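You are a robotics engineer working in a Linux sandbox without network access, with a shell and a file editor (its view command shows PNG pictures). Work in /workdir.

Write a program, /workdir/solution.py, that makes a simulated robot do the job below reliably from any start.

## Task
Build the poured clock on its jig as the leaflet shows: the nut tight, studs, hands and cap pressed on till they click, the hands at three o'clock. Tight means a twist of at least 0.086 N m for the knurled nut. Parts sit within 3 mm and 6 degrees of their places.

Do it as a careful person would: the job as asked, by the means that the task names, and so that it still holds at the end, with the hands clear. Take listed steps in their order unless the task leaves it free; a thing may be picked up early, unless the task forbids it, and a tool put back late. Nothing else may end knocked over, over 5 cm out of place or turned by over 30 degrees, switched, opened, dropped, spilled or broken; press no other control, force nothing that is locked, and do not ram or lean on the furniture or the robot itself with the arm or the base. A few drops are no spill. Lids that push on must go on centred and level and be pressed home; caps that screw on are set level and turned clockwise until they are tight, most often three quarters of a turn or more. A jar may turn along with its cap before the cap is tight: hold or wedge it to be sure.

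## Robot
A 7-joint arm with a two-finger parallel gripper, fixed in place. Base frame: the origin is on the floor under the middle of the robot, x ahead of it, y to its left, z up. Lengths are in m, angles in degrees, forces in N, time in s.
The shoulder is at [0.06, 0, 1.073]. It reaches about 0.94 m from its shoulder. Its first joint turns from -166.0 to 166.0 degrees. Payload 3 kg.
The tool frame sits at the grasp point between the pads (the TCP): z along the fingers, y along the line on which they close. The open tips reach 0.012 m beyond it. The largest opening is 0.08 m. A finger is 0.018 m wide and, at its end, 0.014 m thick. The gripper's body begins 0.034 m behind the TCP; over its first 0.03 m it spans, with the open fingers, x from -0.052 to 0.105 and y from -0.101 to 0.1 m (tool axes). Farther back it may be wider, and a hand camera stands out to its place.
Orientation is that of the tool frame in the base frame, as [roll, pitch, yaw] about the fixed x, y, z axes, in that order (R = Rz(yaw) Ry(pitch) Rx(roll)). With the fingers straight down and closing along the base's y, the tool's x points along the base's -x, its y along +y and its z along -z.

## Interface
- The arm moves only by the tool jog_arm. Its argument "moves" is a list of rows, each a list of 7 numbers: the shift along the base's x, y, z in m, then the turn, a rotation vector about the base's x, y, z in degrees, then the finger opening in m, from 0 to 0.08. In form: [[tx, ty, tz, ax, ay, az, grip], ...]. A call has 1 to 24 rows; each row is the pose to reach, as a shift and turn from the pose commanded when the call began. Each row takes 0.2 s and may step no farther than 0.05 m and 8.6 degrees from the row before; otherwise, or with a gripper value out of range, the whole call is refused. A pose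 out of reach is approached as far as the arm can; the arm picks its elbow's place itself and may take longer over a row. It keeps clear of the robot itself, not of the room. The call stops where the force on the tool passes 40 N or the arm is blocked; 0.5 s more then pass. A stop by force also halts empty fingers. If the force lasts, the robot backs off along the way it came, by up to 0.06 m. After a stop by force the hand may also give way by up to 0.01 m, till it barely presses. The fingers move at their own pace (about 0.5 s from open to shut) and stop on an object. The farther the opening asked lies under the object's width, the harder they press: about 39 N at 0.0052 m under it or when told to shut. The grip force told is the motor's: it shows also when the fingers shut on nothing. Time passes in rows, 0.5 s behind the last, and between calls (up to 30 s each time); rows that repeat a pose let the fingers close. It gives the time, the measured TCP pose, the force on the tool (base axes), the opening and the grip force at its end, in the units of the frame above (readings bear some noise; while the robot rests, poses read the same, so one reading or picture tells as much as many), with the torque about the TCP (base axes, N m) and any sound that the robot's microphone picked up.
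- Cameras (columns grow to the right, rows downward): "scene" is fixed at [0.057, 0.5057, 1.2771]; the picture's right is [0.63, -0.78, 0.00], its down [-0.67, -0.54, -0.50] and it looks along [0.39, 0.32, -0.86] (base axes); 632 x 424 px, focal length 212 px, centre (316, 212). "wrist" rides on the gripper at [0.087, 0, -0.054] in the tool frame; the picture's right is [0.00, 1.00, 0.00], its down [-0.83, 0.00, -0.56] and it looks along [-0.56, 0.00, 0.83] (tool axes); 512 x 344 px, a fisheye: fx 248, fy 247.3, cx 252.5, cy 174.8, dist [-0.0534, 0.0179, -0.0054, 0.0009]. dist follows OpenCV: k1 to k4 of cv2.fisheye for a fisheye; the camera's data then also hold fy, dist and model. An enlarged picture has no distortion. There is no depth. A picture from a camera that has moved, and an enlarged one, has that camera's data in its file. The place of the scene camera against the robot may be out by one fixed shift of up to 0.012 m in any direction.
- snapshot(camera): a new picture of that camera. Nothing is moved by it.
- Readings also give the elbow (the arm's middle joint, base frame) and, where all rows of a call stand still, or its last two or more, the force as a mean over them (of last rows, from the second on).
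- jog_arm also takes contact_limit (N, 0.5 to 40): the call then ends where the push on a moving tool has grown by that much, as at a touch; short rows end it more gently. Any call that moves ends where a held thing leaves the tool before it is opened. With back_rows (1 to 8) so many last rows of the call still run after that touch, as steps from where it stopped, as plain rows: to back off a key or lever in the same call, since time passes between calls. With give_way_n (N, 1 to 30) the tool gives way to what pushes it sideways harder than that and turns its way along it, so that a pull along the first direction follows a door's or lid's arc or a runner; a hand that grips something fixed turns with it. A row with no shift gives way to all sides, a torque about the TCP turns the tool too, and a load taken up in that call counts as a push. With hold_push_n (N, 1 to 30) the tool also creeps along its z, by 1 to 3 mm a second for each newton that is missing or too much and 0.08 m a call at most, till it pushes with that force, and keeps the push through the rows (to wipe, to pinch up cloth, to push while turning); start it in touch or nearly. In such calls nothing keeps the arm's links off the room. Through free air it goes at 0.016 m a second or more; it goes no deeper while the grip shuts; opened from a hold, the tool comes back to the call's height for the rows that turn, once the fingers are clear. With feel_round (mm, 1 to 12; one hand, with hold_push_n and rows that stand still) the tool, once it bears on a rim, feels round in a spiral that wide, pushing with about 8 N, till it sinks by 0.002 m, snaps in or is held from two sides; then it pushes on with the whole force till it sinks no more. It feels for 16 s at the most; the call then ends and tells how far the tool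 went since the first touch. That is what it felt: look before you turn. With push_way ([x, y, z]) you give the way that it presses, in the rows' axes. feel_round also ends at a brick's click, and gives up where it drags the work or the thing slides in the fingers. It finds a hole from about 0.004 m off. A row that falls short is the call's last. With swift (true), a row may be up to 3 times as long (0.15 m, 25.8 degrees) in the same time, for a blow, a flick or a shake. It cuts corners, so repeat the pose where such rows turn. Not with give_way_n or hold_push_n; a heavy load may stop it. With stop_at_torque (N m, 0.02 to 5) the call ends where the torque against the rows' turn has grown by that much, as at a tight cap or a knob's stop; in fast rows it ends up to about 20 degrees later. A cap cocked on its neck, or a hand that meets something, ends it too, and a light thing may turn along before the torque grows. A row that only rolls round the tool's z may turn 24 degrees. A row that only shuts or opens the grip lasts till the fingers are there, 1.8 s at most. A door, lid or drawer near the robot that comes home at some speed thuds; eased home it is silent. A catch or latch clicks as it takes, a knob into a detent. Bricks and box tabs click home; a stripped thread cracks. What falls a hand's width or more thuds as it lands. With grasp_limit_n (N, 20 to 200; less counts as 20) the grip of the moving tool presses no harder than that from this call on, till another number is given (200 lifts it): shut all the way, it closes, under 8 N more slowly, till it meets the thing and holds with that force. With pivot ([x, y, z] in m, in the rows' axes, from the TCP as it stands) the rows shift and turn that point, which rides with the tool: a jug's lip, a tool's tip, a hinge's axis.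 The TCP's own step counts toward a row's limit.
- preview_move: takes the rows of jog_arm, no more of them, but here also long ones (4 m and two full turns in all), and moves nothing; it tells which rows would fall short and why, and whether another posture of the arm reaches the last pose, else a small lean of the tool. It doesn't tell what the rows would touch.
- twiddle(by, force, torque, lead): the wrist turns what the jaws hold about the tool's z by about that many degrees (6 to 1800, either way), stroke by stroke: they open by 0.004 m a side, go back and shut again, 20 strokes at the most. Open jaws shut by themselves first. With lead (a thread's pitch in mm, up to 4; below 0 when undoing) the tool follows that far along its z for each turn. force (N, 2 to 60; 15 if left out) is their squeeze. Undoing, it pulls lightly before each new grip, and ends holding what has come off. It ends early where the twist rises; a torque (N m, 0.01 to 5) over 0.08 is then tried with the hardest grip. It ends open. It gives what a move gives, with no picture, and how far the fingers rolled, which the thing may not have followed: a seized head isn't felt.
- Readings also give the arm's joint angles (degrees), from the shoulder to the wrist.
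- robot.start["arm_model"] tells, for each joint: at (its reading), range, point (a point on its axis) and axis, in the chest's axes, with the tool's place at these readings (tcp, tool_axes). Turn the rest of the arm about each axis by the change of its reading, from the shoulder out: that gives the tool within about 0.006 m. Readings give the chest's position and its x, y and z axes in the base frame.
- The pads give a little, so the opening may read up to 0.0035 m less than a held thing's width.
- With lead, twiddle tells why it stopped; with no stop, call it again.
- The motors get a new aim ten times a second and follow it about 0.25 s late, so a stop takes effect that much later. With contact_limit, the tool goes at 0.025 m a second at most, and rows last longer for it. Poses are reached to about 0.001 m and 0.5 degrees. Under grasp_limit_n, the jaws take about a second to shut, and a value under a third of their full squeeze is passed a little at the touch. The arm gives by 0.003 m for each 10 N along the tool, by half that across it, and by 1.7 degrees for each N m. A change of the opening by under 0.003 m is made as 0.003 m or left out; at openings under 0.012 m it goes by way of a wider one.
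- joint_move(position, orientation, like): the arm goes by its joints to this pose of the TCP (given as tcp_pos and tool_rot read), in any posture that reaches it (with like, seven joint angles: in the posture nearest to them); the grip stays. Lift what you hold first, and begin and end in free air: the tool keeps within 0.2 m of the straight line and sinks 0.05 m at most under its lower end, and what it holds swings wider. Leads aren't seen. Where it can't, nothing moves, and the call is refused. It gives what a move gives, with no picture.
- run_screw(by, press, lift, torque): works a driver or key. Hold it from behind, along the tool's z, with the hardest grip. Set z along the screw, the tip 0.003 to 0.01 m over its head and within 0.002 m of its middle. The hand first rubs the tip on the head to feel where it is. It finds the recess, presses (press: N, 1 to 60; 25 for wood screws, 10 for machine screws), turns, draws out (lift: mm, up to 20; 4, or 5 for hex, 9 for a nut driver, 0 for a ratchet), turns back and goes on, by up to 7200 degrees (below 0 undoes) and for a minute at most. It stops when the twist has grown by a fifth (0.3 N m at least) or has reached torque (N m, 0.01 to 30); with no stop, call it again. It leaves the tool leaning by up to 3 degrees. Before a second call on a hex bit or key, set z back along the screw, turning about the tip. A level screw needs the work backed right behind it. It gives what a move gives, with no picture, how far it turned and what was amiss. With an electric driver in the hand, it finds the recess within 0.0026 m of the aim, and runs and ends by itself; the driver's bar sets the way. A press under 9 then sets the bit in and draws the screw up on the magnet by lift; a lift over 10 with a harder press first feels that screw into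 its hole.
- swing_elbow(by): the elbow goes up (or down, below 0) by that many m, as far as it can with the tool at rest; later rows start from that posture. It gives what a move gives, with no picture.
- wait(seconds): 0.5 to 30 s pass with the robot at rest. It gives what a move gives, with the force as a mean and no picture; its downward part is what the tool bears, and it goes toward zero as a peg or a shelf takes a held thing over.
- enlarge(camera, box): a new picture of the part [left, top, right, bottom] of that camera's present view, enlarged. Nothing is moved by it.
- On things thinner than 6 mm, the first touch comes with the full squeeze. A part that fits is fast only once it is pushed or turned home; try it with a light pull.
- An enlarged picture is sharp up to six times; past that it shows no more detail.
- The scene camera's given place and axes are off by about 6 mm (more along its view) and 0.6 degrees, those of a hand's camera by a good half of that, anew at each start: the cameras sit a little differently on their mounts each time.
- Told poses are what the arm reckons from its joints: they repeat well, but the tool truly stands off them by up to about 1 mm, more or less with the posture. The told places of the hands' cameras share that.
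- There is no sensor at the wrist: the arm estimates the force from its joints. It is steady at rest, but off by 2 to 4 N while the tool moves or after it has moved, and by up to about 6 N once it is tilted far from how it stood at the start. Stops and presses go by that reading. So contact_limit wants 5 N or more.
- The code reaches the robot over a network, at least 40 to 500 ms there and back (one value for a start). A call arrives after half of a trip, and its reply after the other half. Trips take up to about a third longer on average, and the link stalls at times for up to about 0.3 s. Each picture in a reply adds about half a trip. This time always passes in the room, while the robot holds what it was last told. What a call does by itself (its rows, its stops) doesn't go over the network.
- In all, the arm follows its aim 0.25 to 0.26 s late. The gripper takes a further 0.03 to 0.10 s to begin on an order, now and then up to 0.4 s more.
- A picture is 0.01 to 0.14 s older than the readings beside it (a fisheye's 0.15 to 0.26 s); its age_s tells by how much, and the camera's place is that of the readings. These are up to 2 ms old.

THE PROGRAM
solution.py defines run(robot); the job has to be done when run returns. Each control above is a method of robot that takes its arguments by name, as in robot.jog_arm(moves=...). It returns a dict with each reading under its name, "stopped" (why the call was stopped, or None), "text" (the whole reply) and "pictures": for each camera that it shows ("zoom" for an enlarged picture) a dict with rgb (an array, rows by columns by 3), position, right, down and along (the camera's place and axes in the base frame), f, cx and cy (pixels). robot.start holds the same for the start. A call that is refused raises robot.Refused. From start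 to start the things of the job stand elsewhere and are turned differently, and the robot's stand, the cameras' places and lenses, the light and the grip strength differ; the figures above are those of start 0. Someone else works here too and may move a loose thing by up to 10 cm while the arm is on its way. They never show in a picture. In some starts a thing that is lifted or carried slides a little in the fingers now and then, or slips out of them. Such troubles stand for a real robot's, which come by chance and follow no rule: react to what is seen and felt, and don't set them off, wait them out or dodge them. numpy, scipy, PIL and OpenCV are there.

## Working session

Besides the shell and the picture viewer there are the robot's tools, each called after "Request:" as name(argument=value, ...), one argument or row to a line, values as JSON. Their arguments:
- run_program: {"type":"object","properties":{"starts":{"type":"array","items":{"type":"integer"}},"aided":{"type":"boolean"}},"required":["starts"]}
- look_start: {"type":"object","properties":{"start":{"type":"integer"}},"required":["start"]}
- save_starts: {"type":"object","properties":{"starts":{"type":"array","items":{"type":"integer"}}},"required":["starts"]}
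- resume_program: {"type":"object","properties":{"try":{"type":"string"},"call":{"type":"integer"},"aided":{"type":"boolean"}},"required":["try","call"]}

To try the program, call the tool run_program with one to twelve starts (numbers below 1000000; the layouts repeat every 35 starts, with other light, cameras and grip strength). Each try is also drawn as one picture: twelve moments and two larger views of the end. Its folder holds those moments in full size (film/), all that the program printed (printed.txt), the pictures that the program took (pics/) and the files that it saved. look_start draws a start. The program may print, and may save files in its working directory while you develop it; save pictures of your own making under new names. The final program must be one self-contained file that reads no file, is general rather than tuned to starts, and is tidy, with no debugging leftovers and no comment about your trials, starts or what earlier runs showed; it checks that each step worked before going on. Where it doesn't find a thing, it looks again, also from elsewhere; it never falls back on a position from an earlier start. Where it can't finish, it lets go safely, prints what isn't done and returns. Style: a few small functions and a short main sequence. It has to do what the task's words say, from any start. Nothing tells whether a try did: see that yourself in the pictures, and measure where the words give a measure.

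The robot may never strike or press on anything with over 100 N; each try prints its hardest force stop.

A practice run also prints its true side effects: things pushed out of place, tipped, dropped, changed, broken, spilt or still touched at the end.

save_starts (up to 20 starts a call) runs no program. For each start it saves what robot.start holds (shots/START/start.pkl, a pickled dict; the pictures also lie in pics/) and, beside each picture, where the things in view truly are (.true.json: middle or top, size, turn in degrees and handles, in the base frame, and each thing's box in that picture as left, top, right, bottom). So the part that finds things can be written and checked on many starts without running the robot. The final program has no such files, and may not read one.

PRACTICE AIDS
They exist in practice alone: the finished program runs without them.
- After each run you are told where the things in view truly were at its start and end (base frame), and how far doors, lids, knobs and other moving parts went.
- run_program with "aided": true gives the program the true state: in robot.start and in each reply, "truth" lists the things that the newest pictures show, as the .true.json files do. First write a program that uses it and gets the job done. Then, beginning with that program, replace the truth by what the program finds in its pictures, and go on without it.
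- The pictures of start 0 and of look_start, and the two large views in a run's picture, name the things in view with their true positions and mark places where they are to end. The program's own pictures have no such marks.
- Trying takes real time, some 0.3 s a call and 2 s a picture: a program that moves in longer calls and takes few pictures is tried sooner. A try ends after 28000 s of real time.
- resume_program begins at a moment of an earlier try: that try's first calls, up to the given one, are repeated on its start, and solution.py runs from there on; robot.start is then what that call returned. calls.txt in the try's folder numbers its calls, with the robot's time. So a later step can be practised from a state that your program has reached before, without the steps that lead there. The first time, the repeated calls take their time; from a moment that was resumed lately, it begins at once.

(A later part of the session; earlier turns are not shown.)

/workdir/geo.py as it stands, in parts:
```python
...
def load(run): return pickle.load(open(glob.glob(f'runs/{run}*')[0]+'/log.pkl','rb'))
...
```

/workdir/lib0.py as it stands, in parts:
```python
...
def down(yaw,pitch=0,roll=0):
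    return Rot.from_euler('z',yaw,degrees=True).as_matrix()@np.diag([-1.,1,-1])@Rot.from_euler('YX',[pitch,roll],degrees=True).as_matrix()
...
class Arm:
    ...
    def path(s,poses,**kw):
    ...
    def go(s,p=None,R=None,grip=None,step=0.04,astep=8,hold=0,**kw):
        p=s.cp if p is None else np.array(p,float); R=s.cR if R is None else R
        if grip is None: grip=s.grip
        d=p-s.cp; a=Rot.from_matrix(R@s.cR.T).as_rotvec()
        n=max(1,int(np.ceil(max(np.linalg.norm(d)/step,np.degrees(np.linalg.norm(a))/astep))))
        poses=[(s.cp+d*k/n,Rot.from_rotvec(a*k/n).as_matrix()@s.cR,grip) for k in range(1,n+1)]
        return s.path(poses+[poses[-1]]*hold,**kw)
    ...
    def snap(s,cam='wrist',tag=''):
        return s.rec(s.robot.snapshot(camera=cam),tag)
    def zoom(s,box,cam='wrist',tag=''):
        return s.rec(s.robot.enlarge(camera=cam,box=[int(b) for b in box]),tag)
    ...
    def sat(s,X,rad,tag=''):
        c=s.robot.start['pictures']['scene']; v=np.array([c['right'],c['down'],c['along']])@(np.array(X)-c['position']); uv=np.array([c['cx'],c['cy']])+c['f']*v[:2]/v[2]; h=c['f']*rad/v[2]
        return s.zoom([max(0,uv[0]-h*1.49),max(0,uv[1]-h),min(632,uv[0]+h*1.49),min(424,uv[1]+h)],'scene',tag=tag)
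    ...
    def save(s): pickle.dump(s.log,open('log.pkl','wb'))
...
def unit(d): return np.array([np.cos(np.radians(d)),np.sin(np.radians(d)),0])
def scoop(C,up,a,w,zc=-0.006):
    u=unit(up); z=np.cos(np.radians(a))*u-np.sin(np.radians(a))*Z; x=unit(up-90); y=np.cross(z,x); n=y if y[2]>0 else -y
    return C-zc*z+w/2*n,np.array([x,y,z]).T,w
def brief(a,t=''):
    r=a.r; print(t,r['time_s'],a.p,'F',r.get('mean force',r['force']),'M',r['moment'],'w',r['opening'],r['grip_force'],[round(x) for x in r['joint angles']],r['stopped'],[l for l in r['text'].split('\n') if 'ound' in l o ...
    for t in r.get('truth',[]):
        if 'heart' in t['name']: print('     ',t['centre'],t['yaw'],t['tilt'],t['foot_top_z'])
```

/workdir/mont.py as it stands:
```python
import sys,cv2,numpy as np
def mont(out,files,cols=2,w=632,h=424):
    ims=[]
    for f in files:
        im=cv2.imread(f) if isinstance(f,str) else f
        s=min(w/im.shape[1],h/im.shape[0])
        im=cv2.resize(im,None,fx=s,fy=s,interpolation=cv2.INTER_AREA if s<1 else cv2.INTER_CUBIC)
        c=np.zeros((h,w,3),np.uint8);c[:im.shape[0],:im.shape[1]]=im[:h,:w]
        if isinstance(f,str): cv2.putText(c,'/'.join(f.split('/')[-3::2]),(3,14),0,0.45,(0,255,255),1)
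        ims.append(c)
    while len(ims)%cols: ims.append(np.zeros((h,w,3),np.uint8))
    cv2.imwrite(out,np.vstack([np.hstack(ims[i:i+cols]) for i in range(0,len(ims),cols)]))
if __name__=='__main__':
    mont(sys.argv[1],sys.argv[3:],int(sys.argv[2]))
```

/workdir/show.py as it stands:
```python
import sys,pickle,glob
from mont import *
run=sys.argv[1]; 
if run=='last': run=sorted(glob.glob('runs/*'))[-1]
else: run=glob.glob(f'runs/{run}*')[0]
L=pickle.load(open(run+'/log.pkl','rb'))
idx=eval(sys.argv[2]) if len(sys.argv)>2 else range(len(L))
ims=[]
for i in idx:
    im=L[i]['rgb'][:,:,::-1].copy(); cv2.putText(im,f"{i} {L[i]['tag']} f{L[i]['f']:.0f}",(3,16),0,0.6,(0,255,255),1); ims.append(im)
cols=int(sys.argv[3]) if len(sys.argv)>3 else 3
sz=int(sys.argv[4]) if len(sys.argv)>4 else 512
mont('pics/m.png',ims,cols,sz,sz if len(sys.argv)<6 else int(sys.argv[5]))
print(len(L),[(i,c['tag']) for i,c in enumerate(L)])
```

View /workdir/pics/m.png

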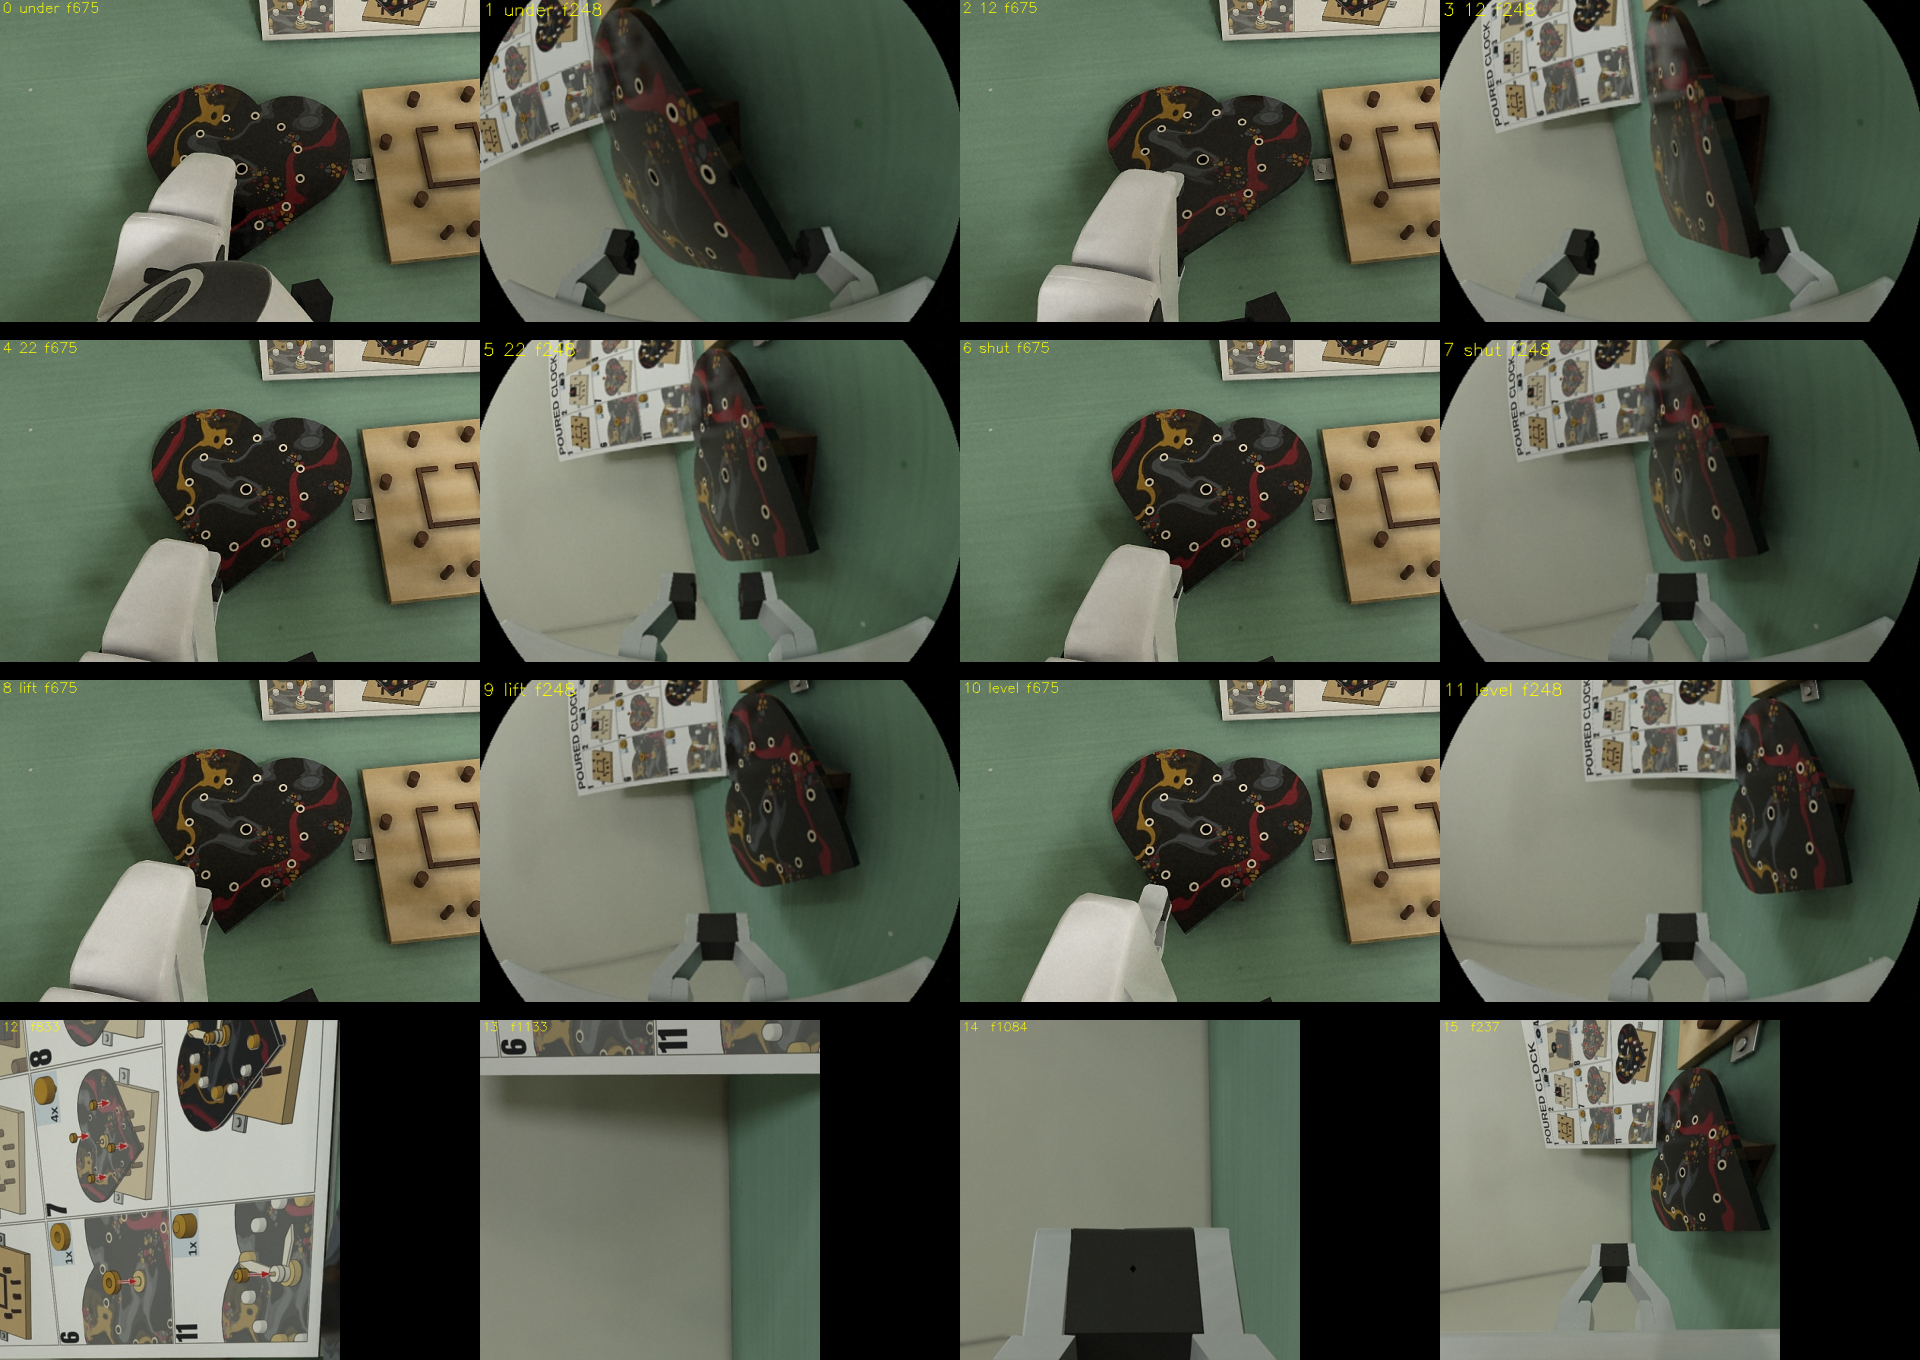

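```bash
cd /workdir; python3 - <<'E'
from geo import *
from mont import mont
L=load('007')
mont('pics/m.png',[cv2.rotate(L[i]['rgb'][30:344,150:460,::-1],cv2.ROTATE_90_CLOCKWISE) for i in (1,3)],2,900,900)
E
```

```text
(no output)
```

View /workdir/pics/m.png

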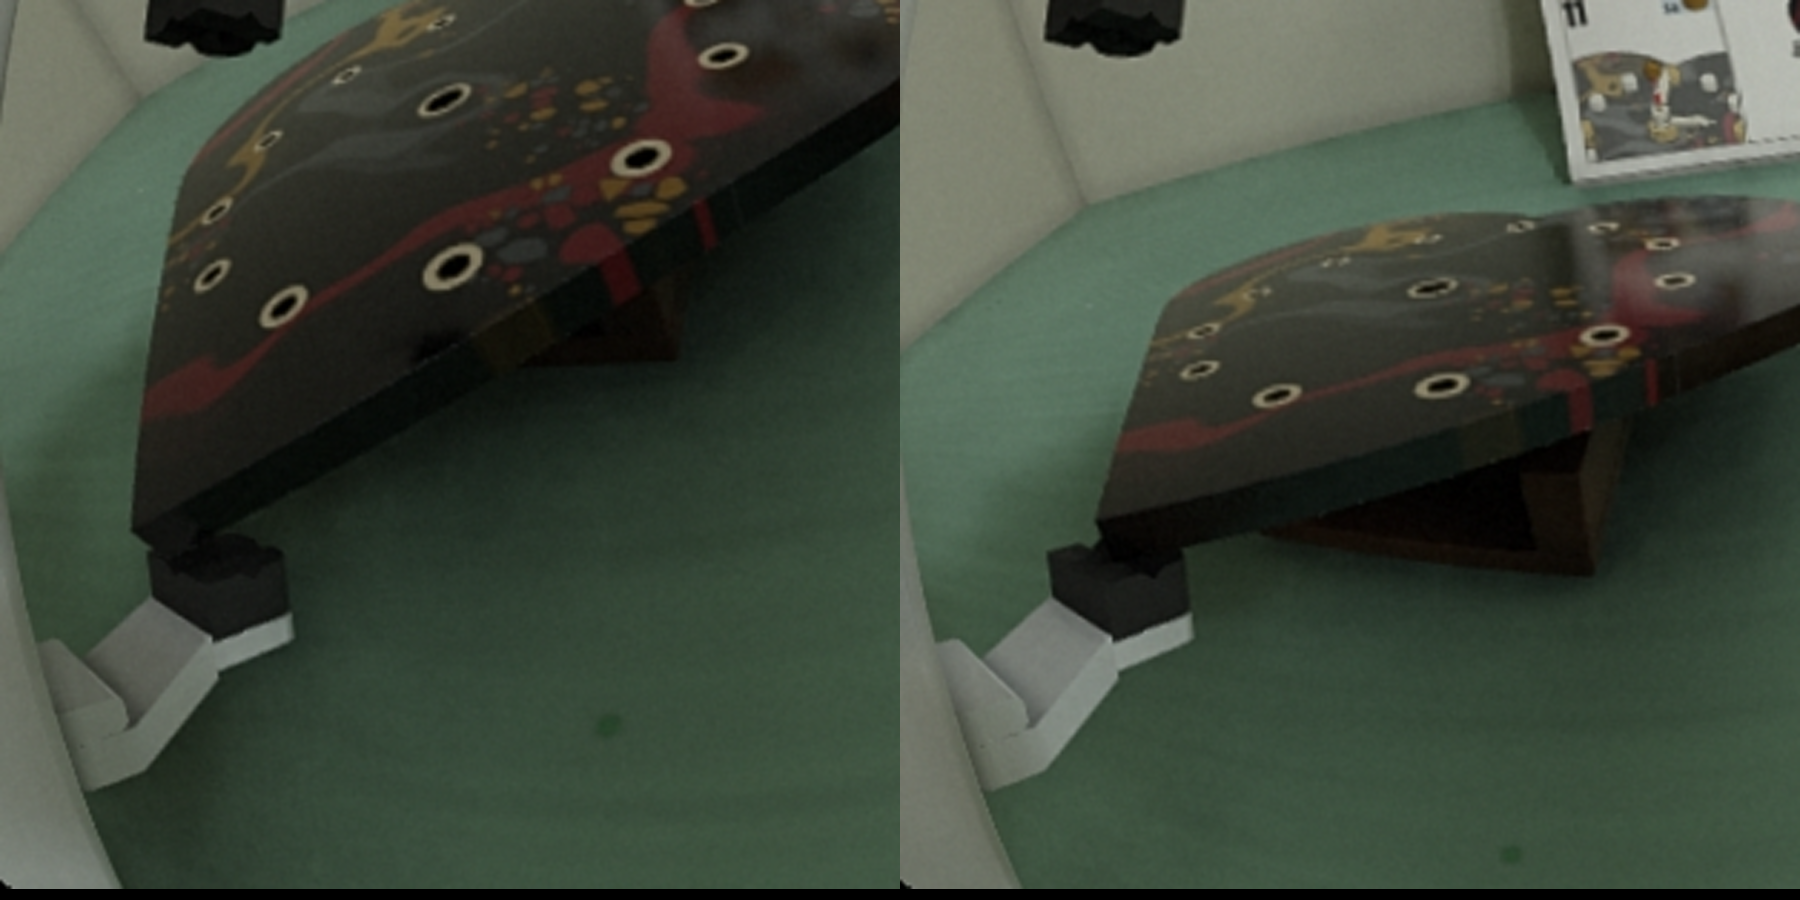

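```bash
cd /workdir; cat lib0.py > solution.py; cat >> solution.py <<'E'
def run(robot):
    a=Arm(robot)
    H=np.array([0.1499,0.677,0.772]); up=29.3; u=unit(up)
    def C(th): return H+0.04*u+0.1434*(-np.cos(np.radians(th))*u+np.sin(np.radians(th))*Z)
    def shot(t): 
        brief(a,t); a.zoom([200,150,440,330],tag=t)
    a.go([0.25,0.5,1.0],down(45))
    a.go([0.12,0.52,0.92],down(135))
    for t in (45,30,15):
        R=scoop(H,45,t,0.08)[1]; zb=0.74+0.1*np.cos(np.radians(t))-0.034*np.sin(np.radians(t))
        a.go([0.12,0.52,zb+0.03],R,0.02); a.go([0.12,0.52,zb+0.008],hold=2); 
        a.go([0.12,0.52,zb-0.03],step=0.002,contact_limit=5); print(t,'box',zb,'touch',a.p,a.r['force']); a.go(a.cp+0.04*Z)
    p,R,w=scoop(C(0)-0.04*u-0.002*Z,up,45,0.08,-0.008)
    a.go(p+0.10*Z,R,0.08); 
    a.go(p+0.02*Z,R); a.go(p,R,step=0.005,contact_limit=8)
    for d in (0.002,0.006,0.010,0.014):
        a.go(*scoop(C(0)+d*u-0.001*Z,up,45,0.08,-0.008),step=0.005,hold=2); shot('under%g'%d)
    a.save()
E
```

```text
(no output)
```

Request:
run_program(
  starts=[0],
  aided=true,
)

```text
start 0: the program ran to its end; ended at 41 s after 25 calls; force stops 0; side effects: none; picture: runs/008_start0/film.png
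truly, at the start (base frame, m): clock movement middle [0.196, 0.361, 0.769], turned 120.0 degrees; heart clock face middle [0.145, 0.674, 0.776], turned -61.0 degrees; rubber washer middle [0.422, 0.179, 0.758], turned 131.0 degrees; brass washer middle [0.461, 0.133, 0.758], turned 131.0 degrees; gold hour stud middle [0.373, 0.443, 0.752], turned -68.0 degrees; gold hour stud middle [0.424, 0.426, 0.748], turned -3.0 degrees; gold hour stud middle [0.381, 0.284, 0.755], turned 138.0 degrees; gold hour stud middle [0.406, 0.261, 0.755], turned 138.0 degrees; white hour stud middle [0.411, 0.461, 0.748], turned 143.0 degrees; white hour stud middle [0.379, 0.33, 0.755], turned 138.0 degrees; white hour stud middle [0.403, 0.308, 0.755], turned 138.0 degrees; white hour stud middle [0.428, 0.286, 0.755], turned 138.0 degrees; white hour stud middle [0.516, 0.438, 0.748], turned -48.0 degrees; white hour stud middle [0.505, 0.496, 0.748], turned -2.0 degrees; white hour stud middle [0.557, 0.446, 0.748], turned 76.0 degrees; white hour stud middle [0.45, 0.311, 0.755], turned 138.0 degrees
truly, at the end (base frame, m): clock movement middle [0.196, 0.361, 0.769], turned 120.0 degrees; heart clock face middle [0.145, 0.674, 0.776], turned -61.0 degrees; gold hour stud middle [0.373, 0.443, 0.752], turned -68.0 degrees; gold hour stud middle [0.424, 0.426, 0.748], turned -3.0 degrees; white hour stud middle [0.379, 0.33, 0.755], turned 138.0 degrees; white hour stud middle [0.403, 0.308, 0.755], turned 138.0 degrees; white hour stud middle [0.45, 0.311, 0.755], turned 138.0 degrees; hour hand middle [0.505, 0.235, 0.76], turned -49.0 degrees; minute hand middle [0.577, 0.227, 0.76], turned -49.0 degrees; face rest middle [0.151, 0.677, 0.756], turned -55.0 degrees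; clock leaflet middle [0.508, 0.691, 0.873], turned -48.0 degrees; stud rack middle [0.391, 0.319, 0.747], turned -42.0 degrees
STOP stopped in row 10: the force on the tool changed by as much as was asked; the commanded pose now lies on the row's line, as far along as the tool got [0.1201 0.52   0.7804] [0.12   0.52   0.7567]
45 box 0.7866690475583121 touch [0.1201 0.52   0.7804] [0.1, 0.1, -0.3]
STOP stopped in row 9: the force on the tool changed by as much as was asked; the commanded pose now lies on the row's line, as far along as the tool got [0.1199 0.5202 0.8054] [0.12   0.52   0.7796]
30 box 0.8096025403784438 touch [0.1199 0.5202 0.8054] [-0.3, -0.2, 1.9]
STOP stopped in row 8: the force on the tool changed by as much as was asked; the commanded pose now lies on the row's line, as far along as the tool got [0.1201 0.52   0.8254] [0.12   0.52   0.7978]
15 box 0.8277927350954211 touch [0.1201 0.52   0.8254] [-1.2, -0.7, -0.1]
under0.002 35.2 [0.0915 0.6436 0.7942] F [-0.6, -1.01, 0.05] M [0.18, 0.03, -0.25] w 0.0796 0.1 [70, 43, 26, 109, -93, 53, 44] None []
      [0.145, 0.674, 0.776] -61.0 0 [0.772, 0.78]
under0.006 37.1 [0.0947 0.6461 0.7941] F [-0.44, -0.71, 0.13] M [-0.04, 0.02, -0.35] w 0.0796 0.1 [70, 43, 26, 108, -93, 53, 44] None []
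      [0.145, 0.674, 0.776] -61.0 0 [0.772, 0.78]
under0.01 38.9 [0.0979 0.6473 0.793 ] F [-0.39, -0.74, 0.16] M [0.16, -0.06, -0.26] w 0.0796 0.1 [70, 43, 26, 108, -94, 53, 43] None []
      [0.145, 0.674, 0.776] -61.0 0 [0.772, 0.78]
under0.014 40.8 [0.1017 0.6496 0.7933] F [-1.04, 0.14, 0.0] M [0.07, -0.04, -0.17] w 0.0796 0.0 [70, 43, 26, 108, -94, 53, 43] None []
      [0.145, 0.674, 0.776] -61.0 0 [0.772, 0.78]
```

```bash
cd /workdir; python3 show.py last "range(4)" 4 480
```

```text
4 [(0, 'under0.002'), (1, 'under0.006'), (2, 'under0.01'), (3, 'under0.014')]
```

View /workdir/pics/m.png

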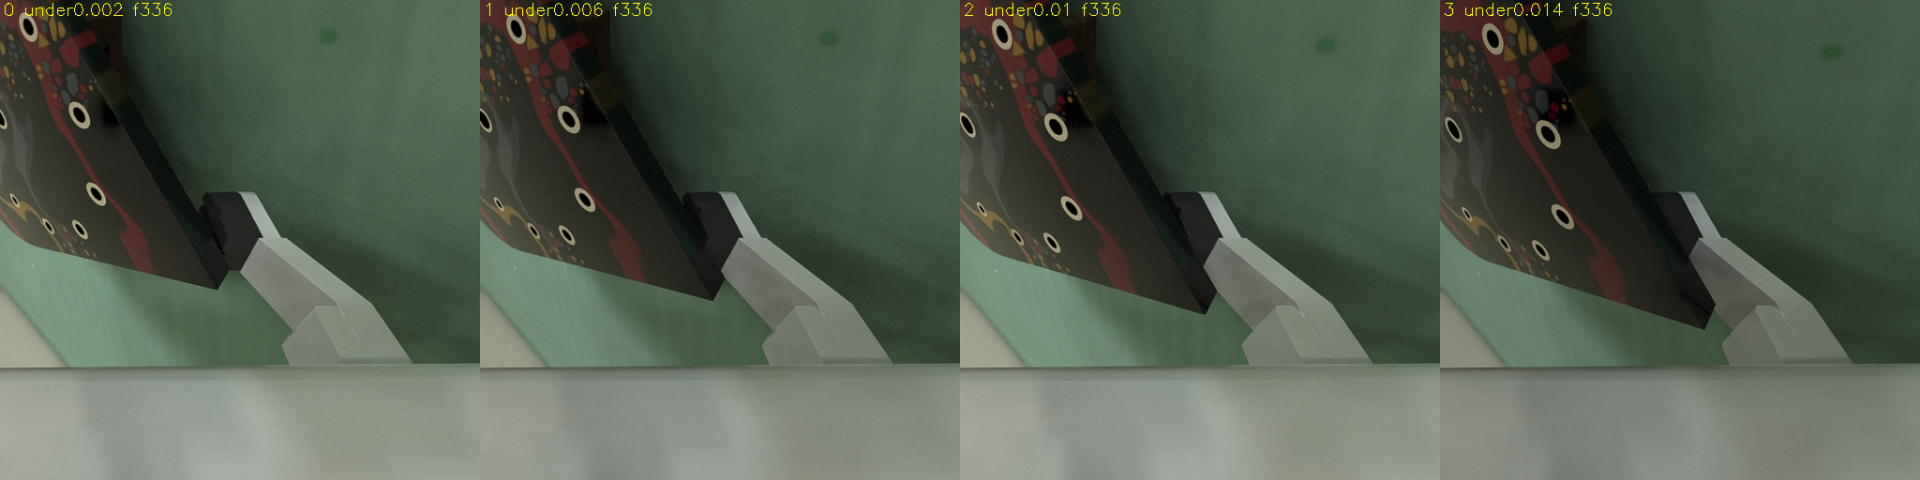

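```bash
cd /workdir; cat lib0.py > solution.py; cat >> solution.py <<'E'
def run(robot):
    a=Arm(robot)
    H=np.array([0.1499,0.677,0.772]); up=29.3; u=unit(up)
    def C(th): return H+0.04*u+0.131*(-np.cos(np.radians(th))*u+np.sin(np.radians(th))*Z)
    def shot(t): 
        brief(a,t); a.zoom([160,120,400,330],tag=t)
    def S(th,t,w): return scoop(C(th),up,t,w,-0.008)
    def seg(A,B,n): return [S(*(np.array(A)+(np.array(B)-A)*min(1,k/n))) for k in range(1,n+3)]
    a.go([0.25,0.5,1.0],down(45))
    p,R,w=scoop(C(0)-0.045*u-0.0015*Z,up,48,0.05,-0.008)
    a.go(p+0.12*Z,down(up+90)); a.go(p+0.10*Z,R,w)
    a.go(p+0.02*Z,R); a.go(p,R,step=0.005,contact_limit=8)
    a.go(p+0.045*u,step=0.005,hold=2); shot('under')
    a.path(seg((0,48,0.05),(8,42,0.04),8)); shot('8')
    a.path(seg((8,42,0.04),(12,37,0.028),6)); shot('12')
    p,R,w=S(12,37,0.02); a.path([(p,R,0.0)]*6); shot('pinch')
    a.path([(p,R,0.0) for p,R,w in seg((12,37,0.02),(22,25,0.009),10)]); shot('22')
    a.go(a.cp+0.04*Z,step=0.005,hold=3); shot('lift'); a.sat(H+[0,0,0.04],0.13,'s')
    a.go(a.cp,S(22,10,0.008)[1],step=0.005,astep=2,hold=3); shot('level'); a.sat(H+[0,0,0.06],0.13,'s')
    a.zoom([200,0,305,105]);a.zoom([200,90,305,195]);a.zoom([200,180,305,285])
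    robot.wait(seconds=20); a.go(hold=3); shot('later'); a.sat(H+[0,0,0.06],0.13,'s'); a.snap()
    a.save()
E
```

```text
(no output)
```

Request:
run_program(
  starts=[0],
  aided=true,
)

```text
start 0: the program ran to its end; ended at 61 s after 29 calls; force stops 0; side effects: hc face is still touched; picture: runs/009_start0/film.png
truly, at the start (base frame, m): clock movement middle [0.196, 0.361, 0.769], turned 120.0 degrees; heart clock face middle [0.145, 0.674, 0.776], turned -61.0 degrees; rubber washer middle [0.422, 0.179, 0.758], turned 131.0 degrees; brass washer middle [0.461, 0.133, 0.758], turned 131.0 degrees; gold hour stud middle [0.373, 0.443, 0.752], turned -68.0 degrees; gold hour stud middle [0.424, 0.426, 0.748], turned -3.0 degrees; gold hour stud middle [0.381, 0.284, 0.755], turned 138.0 degrees; gold hour stud middle [0.406, 0.261, 0.755], turned 138.0 degrees; white hour stud middle [0.411, 0.461, 0.748], turned 143.0 degrees; white hour stud middle [0.379, 0.33, 0.755], turned 138.0 degrees; white hour stud middle [0.403, 0.308, 0.755], turned 138.0 degrees; white hour stud middle [0.428, 0.286, 0.755], turned 138.0 degrees; white hour stud middle [0.516, 0.438, 0.748], turned -48.0 degrees; white hour stud middle [0.505, 0.496, 0.748], turned -2.0 degrees; white hour stud middle [0.557, 0.446, 0.748], turned 76.0 degrees; white hour stud middle [0.45, 0.311, 0.755], turned 138.0 degrees
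truly, at the end (base frame, m): clock movement middle [0.196, 0.361, 0.769], turned 120.0 degrees; heart clock face middle [0.155, 0.678, 0.849], turned -61.0 degrees; rubber washer middle [0.422, 0.179, 0.758], turned 131.0 degrees; brass washer middle [0.461, 0.133, 0.758], turned 131.0 degrees; gold hour stud middle [0.373, 0.443, 0.752], turned -68.0 degrees; gold hour stud middle [0.424, 0.426, 0.748], turned -3.0 degrees; gold hour stud middle [0.381, 0.284, 0.755], turned 138.0 degrees; gold hour stud middle [0.406, 0.261, 0.755], turned 138.0 degrees; white hour stud middle [0.379, 0.33, 0.755], turned 138.0 degrees; white hour stud middle [0.403, 0.308, 0.755], turned 138.0 degrees; white hour stud middle [0.428, 0.286, 0.755], turned 138.0 degrees; white hour stud middle [0.45, 0.311, 0.755], turned 138.0 degrees; knurled nut middle [0.46, 0.211, 0.761], turned 131.0 degrees; hour hand middle [0.505, 0.235, 0.76], turned -49.0 degrees; minute hand middle [0.577, 0.227, 0.76], turned -49.0 degrees; centre cap middle [0.499, 0.166, 0.763], turned 131.0 degrees
under 14.7 [0.0916 0.644  0.7811] F [-0.19, -1.11, 0.76] M [0.11, -0.01, -0.21] w 0.0499 0.0 [75, 43, 19, 108, -88, 47, 42] None []
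      [0.145, 0.674, 0.776] -61.0 0 [0.772, 0.78]
8 18.0 [0.0885 0.6433 0.8   ] F [-0.71, 0.38, -0.45] M [0.03, 0.0, -0.36] w 0.041 0.3 [78, 41, 18, 109, -91, 52, 46] None []
      [0.147, 0.675, 0.782] -61.0 8 [0.764, 0.8]
12 20.9 [0.0858 0.6413 0.8053] F [-0.63, -0.4, 0.44] M [0.11, 0.04, -0.28] w 0.0281 0.2 [81, 40, 17, 110, -94, 56, 49] None []
      [0.148, 0.676, 0.785] -60.0 12 [0.759, 0.811]
pinch 23.4 [0.0855 0.6412 0.8061] F [1.75, 1.64, 6.15] M [0.34, -0.62, -0.11] w 0.0148 38.9 [82, 40, 17, 110, -95, 57, 50] None []
      [0.15, 0.677, 0.786] -60.0 14 [0.756, 0.817]
22 27.1 [0.0872 0.6421 0.8236] F [0.67, 0.84, 3.1] M [0.4, -0.44, 0.0] w 0.0082 38.6 [86, 40, 15, 110, -100, 67, 55] None []
      [0.151, 0.676, 0.793] -61.0 23 [0.75, 0.837]
lift 30.9 [0.0872 0.6419 0.862 ] F [-0.59, 0.06, -0.37] M [0.07, 0.26, -0.38] w 0.0078 39.4 [85, 35, 16, 113, -97, 65, 52] None []
      [0.15, 0.675, 0.829] -61.0 25 [0.783, 0.875]
level 34.9 [0.0867 0.6415 0.8621] F [-0.61, -0.84, -0.3] M [0.15, 0.23, -0.3] w 0.0078 39.1 [92, 40, 13, 112, -104, 79, 60] None []
      [0.155, 0.678, 0.849] -61.0 10 [0.827, 0.87]
later 59.9 [0.0867 0.6415 0.8622] F [-0.49, -1.0, -0.23] M [0.15, 0.26, -0.29] w 0.0078 39.1 [92, 40, 13, 112, -104, 79, 60] None []
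      [0.155, 0.678, 0.849] -61.0 10 [0.827, 0.87]
```

```bash
cd /workdir; python3 show.py last "range(15)" 5 380
```

```text
15 [(0, 'under'), (1, '8'), (2, '12'), (3, 'pinch'), (4, '22'), (5, 'lift'), (6, 's'), (7, 'level'), (8, 's'), (9, ''), (10, ''), (11, ''), (12, 'later'), (13, 's'), (14, '')]
```

View /workdir/pics/m.png

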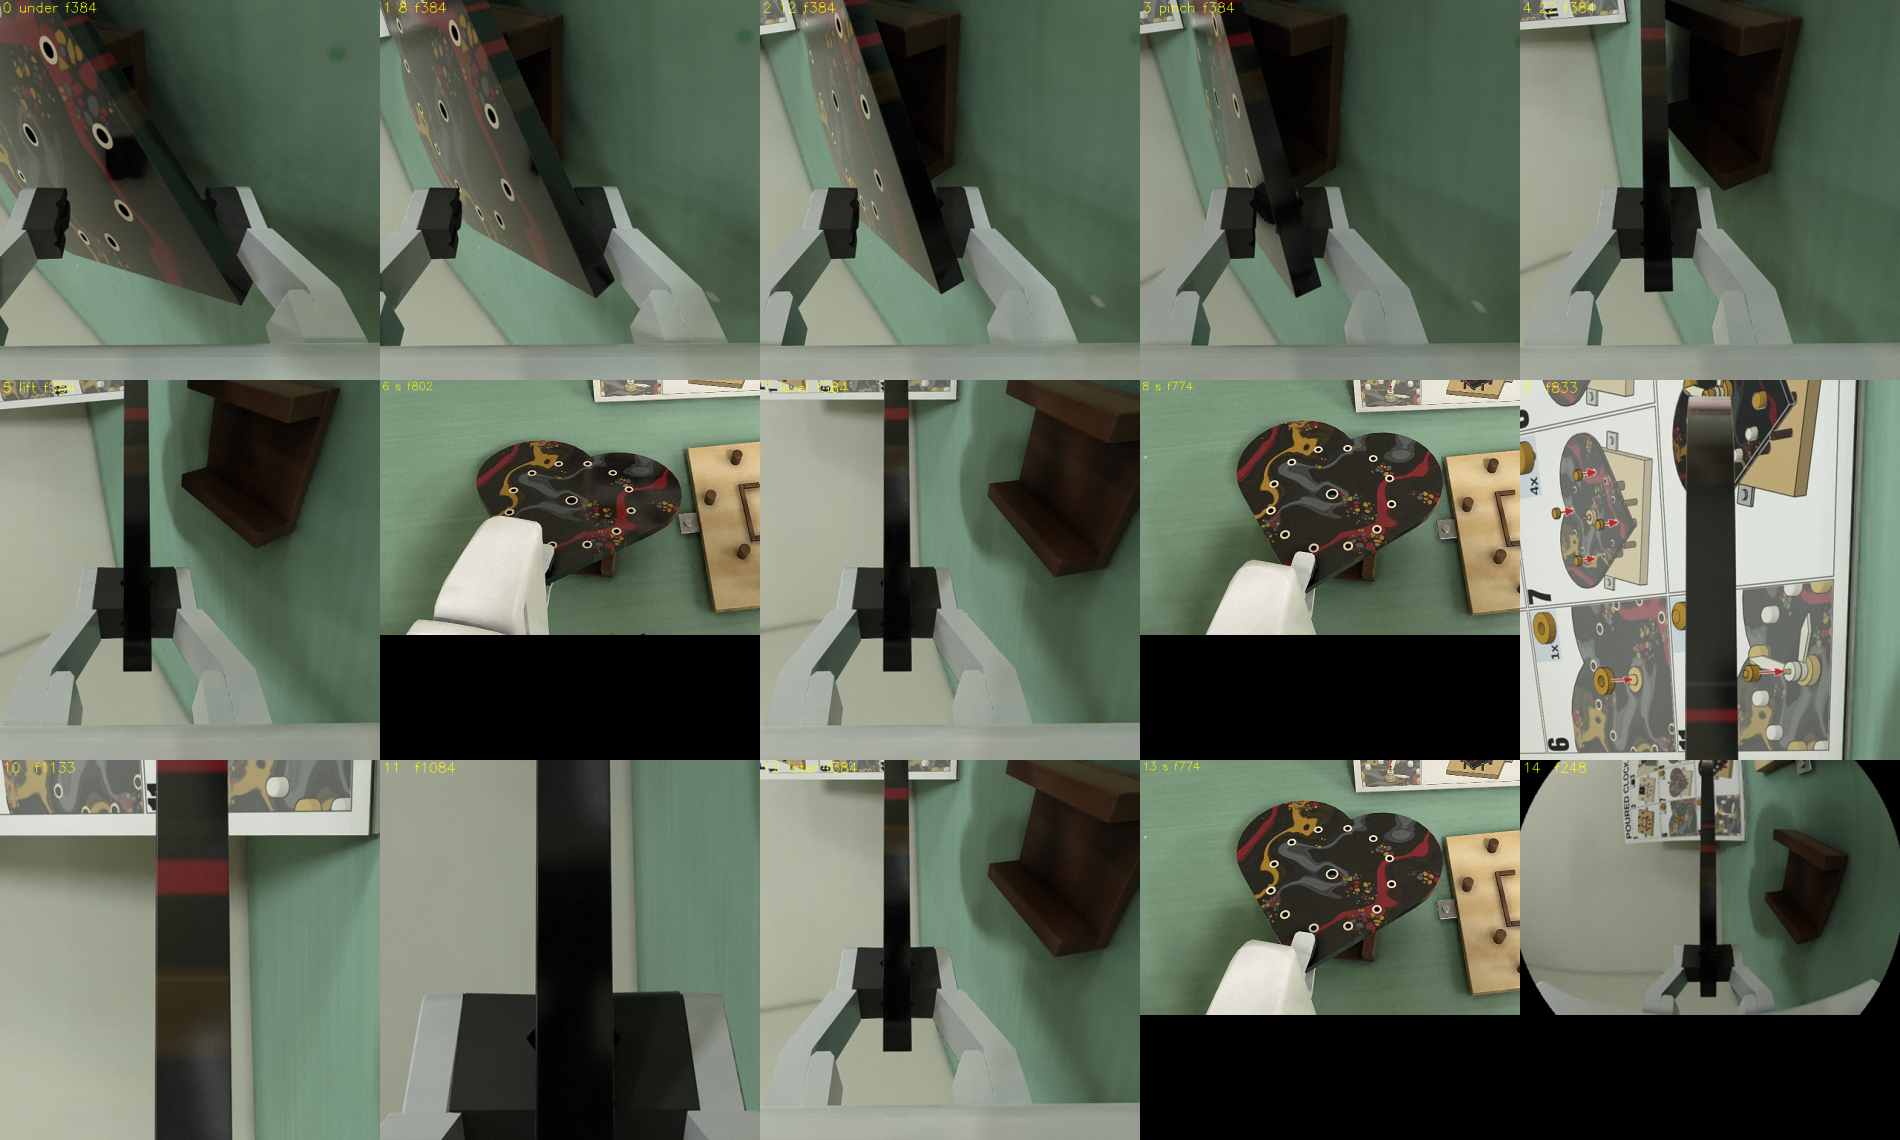

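```bash
cd /workdir
mkdir -p src; cat > src/a_base.py <<'E'
"""Builds the poured clock on its jig, step by step as the leaflet shows."""
from types import SimpleNamespace as Record

import cv2
import numpy as np
from scipy import ndimage
from scipy.optimize import least_squares
from scipy.spatial.transform import Rotation

# Heights over the floor and sizes of the kit, in m.
TABLE = 0.740
TIPS = 0.012
UP = np.array([0.0, 0.0, 1.0])
SHOULDER = np.array([0.06, 0.0, 1.073])
CAMERA_AT = np.array([0.087, 0.0, -0.054])
TRAVEL = 0.86


class Trouble(Exception):
    """A step that could not be done."""


# ---------------------------------------------------------------- geometry

def unit(degrees):
    a = np.radians(degrees)
    return np.stack([np.cos(a), np.sin(a), 0 * a], -1)


def bearing(v):
    return np.degrees(np.arctan2(v[1], v[0]))


def wrap(degrees, period=360):
    return (degrees + period / 2) % period - period / 2


def flat(v):
    return np.linalg.norm(np.asarray(v)[..., :2], axis=-1)


def at_height(point, z):
    return np.array([point[0], point[1], z])


def tool_axes(yaw, pitch=0.0, roll=0.0):
    """Fingers down with the camera looking along yaw, then pitched and rolled about the tool's own axes."""
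    return Rotation.from_euler('ZYX', [yaw, 180 + pitch, roll], degrees=True).as_matrix()


class Frame:
    """A level frame: a point and the bearing of its x axis."""

    def __init__(self, pos, yaw=0.0):
        self.pos, self.yaw = np.array(pos, float), yaw
        self.axes = np.array([unit(yaw), unit(yaw + 90)])

    def world(self, xy):
        return self.pos + np.asarray(xy) @ self.axes

    def local(self, points):
        return (np.asarray(points) - self.pos) @ self.axes.T

    def lifted(self, z):
        return Frame(at_height(self.pos, z), self.yaw)


# ---------------------------------------------------------------- motion

class Arm:
    """Keeps track of the commanded pose: a position and (yaw, pitch, roll)."""

    def __init__(self, robot):
        self.robot = robot
        self.grip = robot.start['opening']
        self.angles = np.zeros(3)
        self.read(robot.start)
        self.resync()

    def read(self, reply):
        self.reply = reply
        self.tcp = np.array(reply['tcp_pos'])
        self.axes = Rotation.from_euler('xyz', reply['tool_rot'], degrees=True).as_matrix()
        self.opening = reply['opening']
        return reply

    def resync(self):
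        """After a stop the commanded pose is where the tool got to."""
        level = self.axes @ Rotation.from_euler('x', -self.angles[2], degrees=True).as_matrix()
        self.angles = self.angles + [wrap(bearing(level[:, 1]) - 90 - self.angles[0]), 0, 0]
        self.pos = self.tcp.copy()

    def follow(self, poses, **options):
        """Runs through (position, angles, opening) rows; tells whether the last one was reached."""
        for first in range(0, len(poses), 24):
            part, start = poses[first:first + 24], tool_axes(*self.angles)
            rows = [[*(p - self.pos), *Rotation.from_matrix(tool_axes(*a) @ start.T).as_rotvec(degrees=True), g]
                    for p, a, g in part]
            reply = self.read(self.robot.jog_arm(moves=np.array(rows).tolist(), **options))
            self.pos, self.angles, self.grip = part[-1]
            if reply['stopped'] or np.linalg.norm(self.pos - self.tcp) > 0.015:
                self.angles = min((a for _, a, _ in part), key=lambda a: np.abs(tool_axes(*a) - self.axes).sum())
                self.resync()
                return False
        return True

    def move(self, pos=None, angles=None, grip=None, step=0.045, rest=0, **options):
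        pos = self.pos if pos is None else np.array(pos, float)
        angles = self.angles if angles is None else np.array(angles, float)
        grip = self.grip if grip is None else grip
        count = int(max(np.linalg.norm(pos - self.pos) / step, np.linalg.norm(angles - self.angles) / 8)) + 1
        shares = list(np.arange(1, count + 1) / count) + [1.0] * rest
        return self.follow([(self.pos + (pos - self.pos) * s, self.angles + (angles - self.angles) * s, grip)
                            for s in shares], **options)

    def travel(self, pos, yaw, pitch=0.0, roll=0.0, grip=None, rest=1):
        """Goes to a pose by way of a height that clears the work."""
        angles = [reachable_yaw(yaw, pos), pitch, roll]
        high = max(TRAVEL, min(self.pos[2], pos[2]))
        if self.pos[2] < high - 0.005:
            self.move(at_height(self.pos, high))
        if pos[2] < high - 0.005:
            self.move(at_height(pos, high), angles, grip)
        return self.move(pos, angles, grip, rest=rest)


def reachable_yaw(yaw, pos):
    """The same bearing, counted so that the last joint stays near the middle of its range."""
    middle = bearing(pos - SHOULDER) + 45
    return middle + wrap(yaw - middle)


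# ---------------------------------------------------------------- pictures

class View:
    """A picture with its camera; mount is the camera's offset from its told pose (shift, turn)."""

    def __init__(self, picture, mount=np.zeros(6)):
        self.picture = picture
        self.rgb = picture['rgb'].astype(np.float32)
        told = Rotation.from_matrix(np.array([picture['right'], picture['down'], picture['along']]).T)
        self.told = np.array(picture['position']), told.as_matrix()
        self.remount(mount)

    def remount(self, mount):
        pos, axes = self.told
        self.pos, self.axes = pos + axes @ mount[:3], axes @ cv2.Rodrigues(mount[3:])[0]
        return self

    def pixels(self, points):
        return lens(self.picture, (np.asarray(points) - self.pos) @ self.axes)

    def colours(self, points):
        """The colours seen at a grid of points; black where the picture does not reach."""
        uv = self.pixels(points).astype(np.float32)
        return cv2.remap(self.rgb, uv[..., 0], uv[..., 1], cv2.INTER_LINEAR)

    def plan(self, frame, half, step):
        """The level plane of a frame as seen from above, and the point under each of its pixels."""
        line = np.arange(-round(half / step), round(half / step) + 1) * step
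        points = frame.world(np.stack(np.meshgrid(line, line), -1))
        return self.colours(points), points

    def slide(self, point, z):
        """The point at height z that lies on the same line of sight."""
        return self.pos + (point - self.pos) * (z - self.pos[2]) / (point[2] - self.pos[2])


def lens(picture, v):
    """Pixels of points that are given in the camera's axes."""
    if picture.get('model') == 'fisheye':
        side = flat(v) + 1e-12
        angle = np.minimum(np.arctan2(side, v[..., 2]), 1.5)
        scale = angle * np.polyval([*picture['dist'][::-1], 1], angle ** 2) / side
    else:
        scale = 1 / np.maximum(v[..., 2], 1e-4)
    return v[..., :2] * scale[..., None] * [picture['f'], picture.get('fy', picture['f'])] + [picture['cx'], picture['cy']]


class Eye:
    """The camera on the hand."""

    def __init__(self, arm):
        self.arm, self.mount = arm, np.zeros(6)
        self.optics = arm.robot.start['pictures']['wrist']
        self.axes = arm.axes.T @ View(self.optics).axes

    def wide(self):
        return View(self.arm.robot.snapshot(camera='wrist')['pictures']['wrist'], self.mount)

    def zoom(self, points):
        """An enlarged picture that holds these points."""
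        uv = lens(self.optics, ((points - self.arm.tcp) @ self.arm.axes - CAMERA_AT) @ self.axes)
        size = np.array(self.optics['rgb'].shape[1::-1])
        middle = np.clip((uv.min(0) + uv.max(0)) / 2, 20, size - 20)
        half = np.maximum(np.ptp(uv, axis=0) / 2, 20)
        box = np.clip([middle - half, middle + half], 0, size).ravel()
        return View(self.arm.robot.enlarge(camera='wrist', box=[int(b) for b in box])['pictures']['zoom'], self.mount)

    def hover(self, point, yaw, height, lean=12.0, pitch=0.0):
        """Sets the camera this high over a point, which it then sees lean degrees off the vertical."""
        camera = point + height * (UP - unit(yaw) * np.tan(np.radians(lean)))
        self.arm.travel(camera - tool_axes(yaw, pitch) @ CAMERA_AT, yaw, pitch, rest=2)

    def look(self, point, radius, yaw, height, lean=12.0, pitch=0.0):
        self.hover(point, yaw, height, lean, pitch)
        return self.zoom(point + radius * unit(np.arange(0, 360, 30.0)))
E
cat > t1.py <<'E'
exec(open('src/a_base.py').read())
import pickle,json
np.set_printoptions(precision=3,suppress=True,linewidth=200)
print(tool_axes(0),tool_axes(0,20),tool_axes(90,0,40))
lay=pickle.load(open('lay.pkl','rb'))
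def chroma(rgb):
    l=np.log(rgb+8); return l[...,0]-l[...,1],l[...,2]-l[...,1]
def disk(r):
    y,x=np.mgrid[-r:r+1,-r:r+1]; return np.hypot(x,y)
for s in range(20):
    d=pickle.load(open(f'shots/{s}/start.pkl','rb')); v=View(d['pictures']['scene'])
    im,P=v.plan(Frame([0.06,0,0.756]),1.1,0.005); im=cv2.GaussianBlur(im,(0,0),0.7); a,b=chroma(im)
    green=(a<-0.1)&(im[...,1]>40); g=np.median(a[green]),np.median(b[green])
    wood=(a-g[0]>0.25)&(b-g[1]<-0.05)&(im[...,0]>0.8*np.median(im[...,1][green]))
    r=disk(36); inner=(r<16)/(r<16).sum(); outer=((r>25)&(r<36))/((r>25)&(r<36)).sum()
    sc=cv2.filter2D(wood*1.,-1,inner-outer)+0.5*cv2.filter2D(green*1.,-1,outer-inner)
    k=np.unravel_index(sc.argmax(),sc.shape); far=flat(P-P[k])>0.15
    j=flat(P-lay[s]['J'])<0.02
    print(s,np.round(g,2),im[green].mean(0).round(),'wood',np.round([np.median(a[j])-g[0],np.median(b[j])-g[1]],2),sc.max().round(2),sc[far].max().round(2),(P[k]-lay[s]['J'])[:2])
E
python3 t1.py
```

```text
[[-1.  0.  0.]
 [ 0.  1.  0.]
 [-0.  0. -1.]] [[-0.94   0.    -0.342]
 [ 0.     1.     0.   ]
 [ 0.342  0.    -0.94 ]] [[-0.    -0.766  0.643]
 [-1.     0.    -0.   ]
 [-0.    -0.643 -0.766]]
0 [-0.2 -0.2] [ 94. 116.  94.] wood [ 0.34 -0.12] 1.31 0.73 [-0.006  0.004]
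1 [-0.16 -0.23] [113. 133. 104.] wood [ 0.34 -0.15] 1.24 0.9 [-0.014  0.012]
2 [-0.21 -0.19] [ 91. 114.  93.] wood [ 0.36 -0.16] 1.13 0.7 [0.007 0.011]
3 [-0.17 -0.19] [112. 133. 108.] wood [ 0.33 -0.13] 1.17 0.87 [-0.     0.016]
4 [-0.22 -0.17] [112. 140. 117.] wood [ 0.33 -0.13] 1.17 0.81 [-0.008  0.004]
5 [-0.14 -0.25] [145. 169. 129.] wood [ 0.28 -0.12] 1.19 0.8 [-0.003  0.004]
6 [-0.18 -0.26] [ 99. 119.  90.] wood [ 0.34 -0.1 ] 1.2 0.71 [-0.009  0.019]
7 [-0.14 -0.28] [120. 138. 103.] wood [ 0.36 -0.24] 1.11 0.82 [-0.007  0.016]
8 [-0.18 -0.21] [ 99. 120.  96.] wood [ 0.37 -0.23] 1.01 0.71 [0.001 0.008]
9 [-0.17 -0.21] [ 88. 105.  83.] wood [ 0.33 -0.12] 1.29 0.78 [-0.006  0.006]
10 [-0.13 -0.23] [125. 144. 112.] wood [ 0.32 -0.12] 1.3 0.79 [-0.002  0.016]
11 [-0.2  -0.18] [111. 136. 112.] wood [ 0.36 -0.2 ] 1.17 0.77 [-0.012 -0.007]
12 [-0.16 -0.19] [120. 142. 115.] wood [ 0.35 -0.2 ] 1.14 0.8 [-0.003 -0.003]
13 [-0.16 -0.22] [113. 134. 106.] wood [ 0.32 -0.13] 1.31 0.82 [-0.012 -0.001]
14 [-0.15 -0.21] [126. 146. 118.] wood [ 0.33 -0.16] 1.25 0.86 [-0.011 -0.005]
15 [-0.2  -0.24] [105. 128.  99.] wood [ 0.34 -0.14] 1.36 0.62 [-0.011  0.001]
16 [-0.17 -0.19] [102. 123.  99.] wood [ 0.34 -0.12] 1.39 0.85 [0.004 0.007]
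17 [-0.18 -0.23] [ 94. 113.  88.] wood [ 0.33 -0.15] 1.27 0.75 [-0.01  0.01]
18 [-0.17 -0.2 ] [116. 138. 111.] wood [ 0.34 -0.13] 1.0 0.78 [-0.005 -0.004]
19 [-0.14 -0.2 ] [114. 132. 106.] wood [ 0.36 -0.22] 1.17 0.8 [-0.015 -0.002]
```

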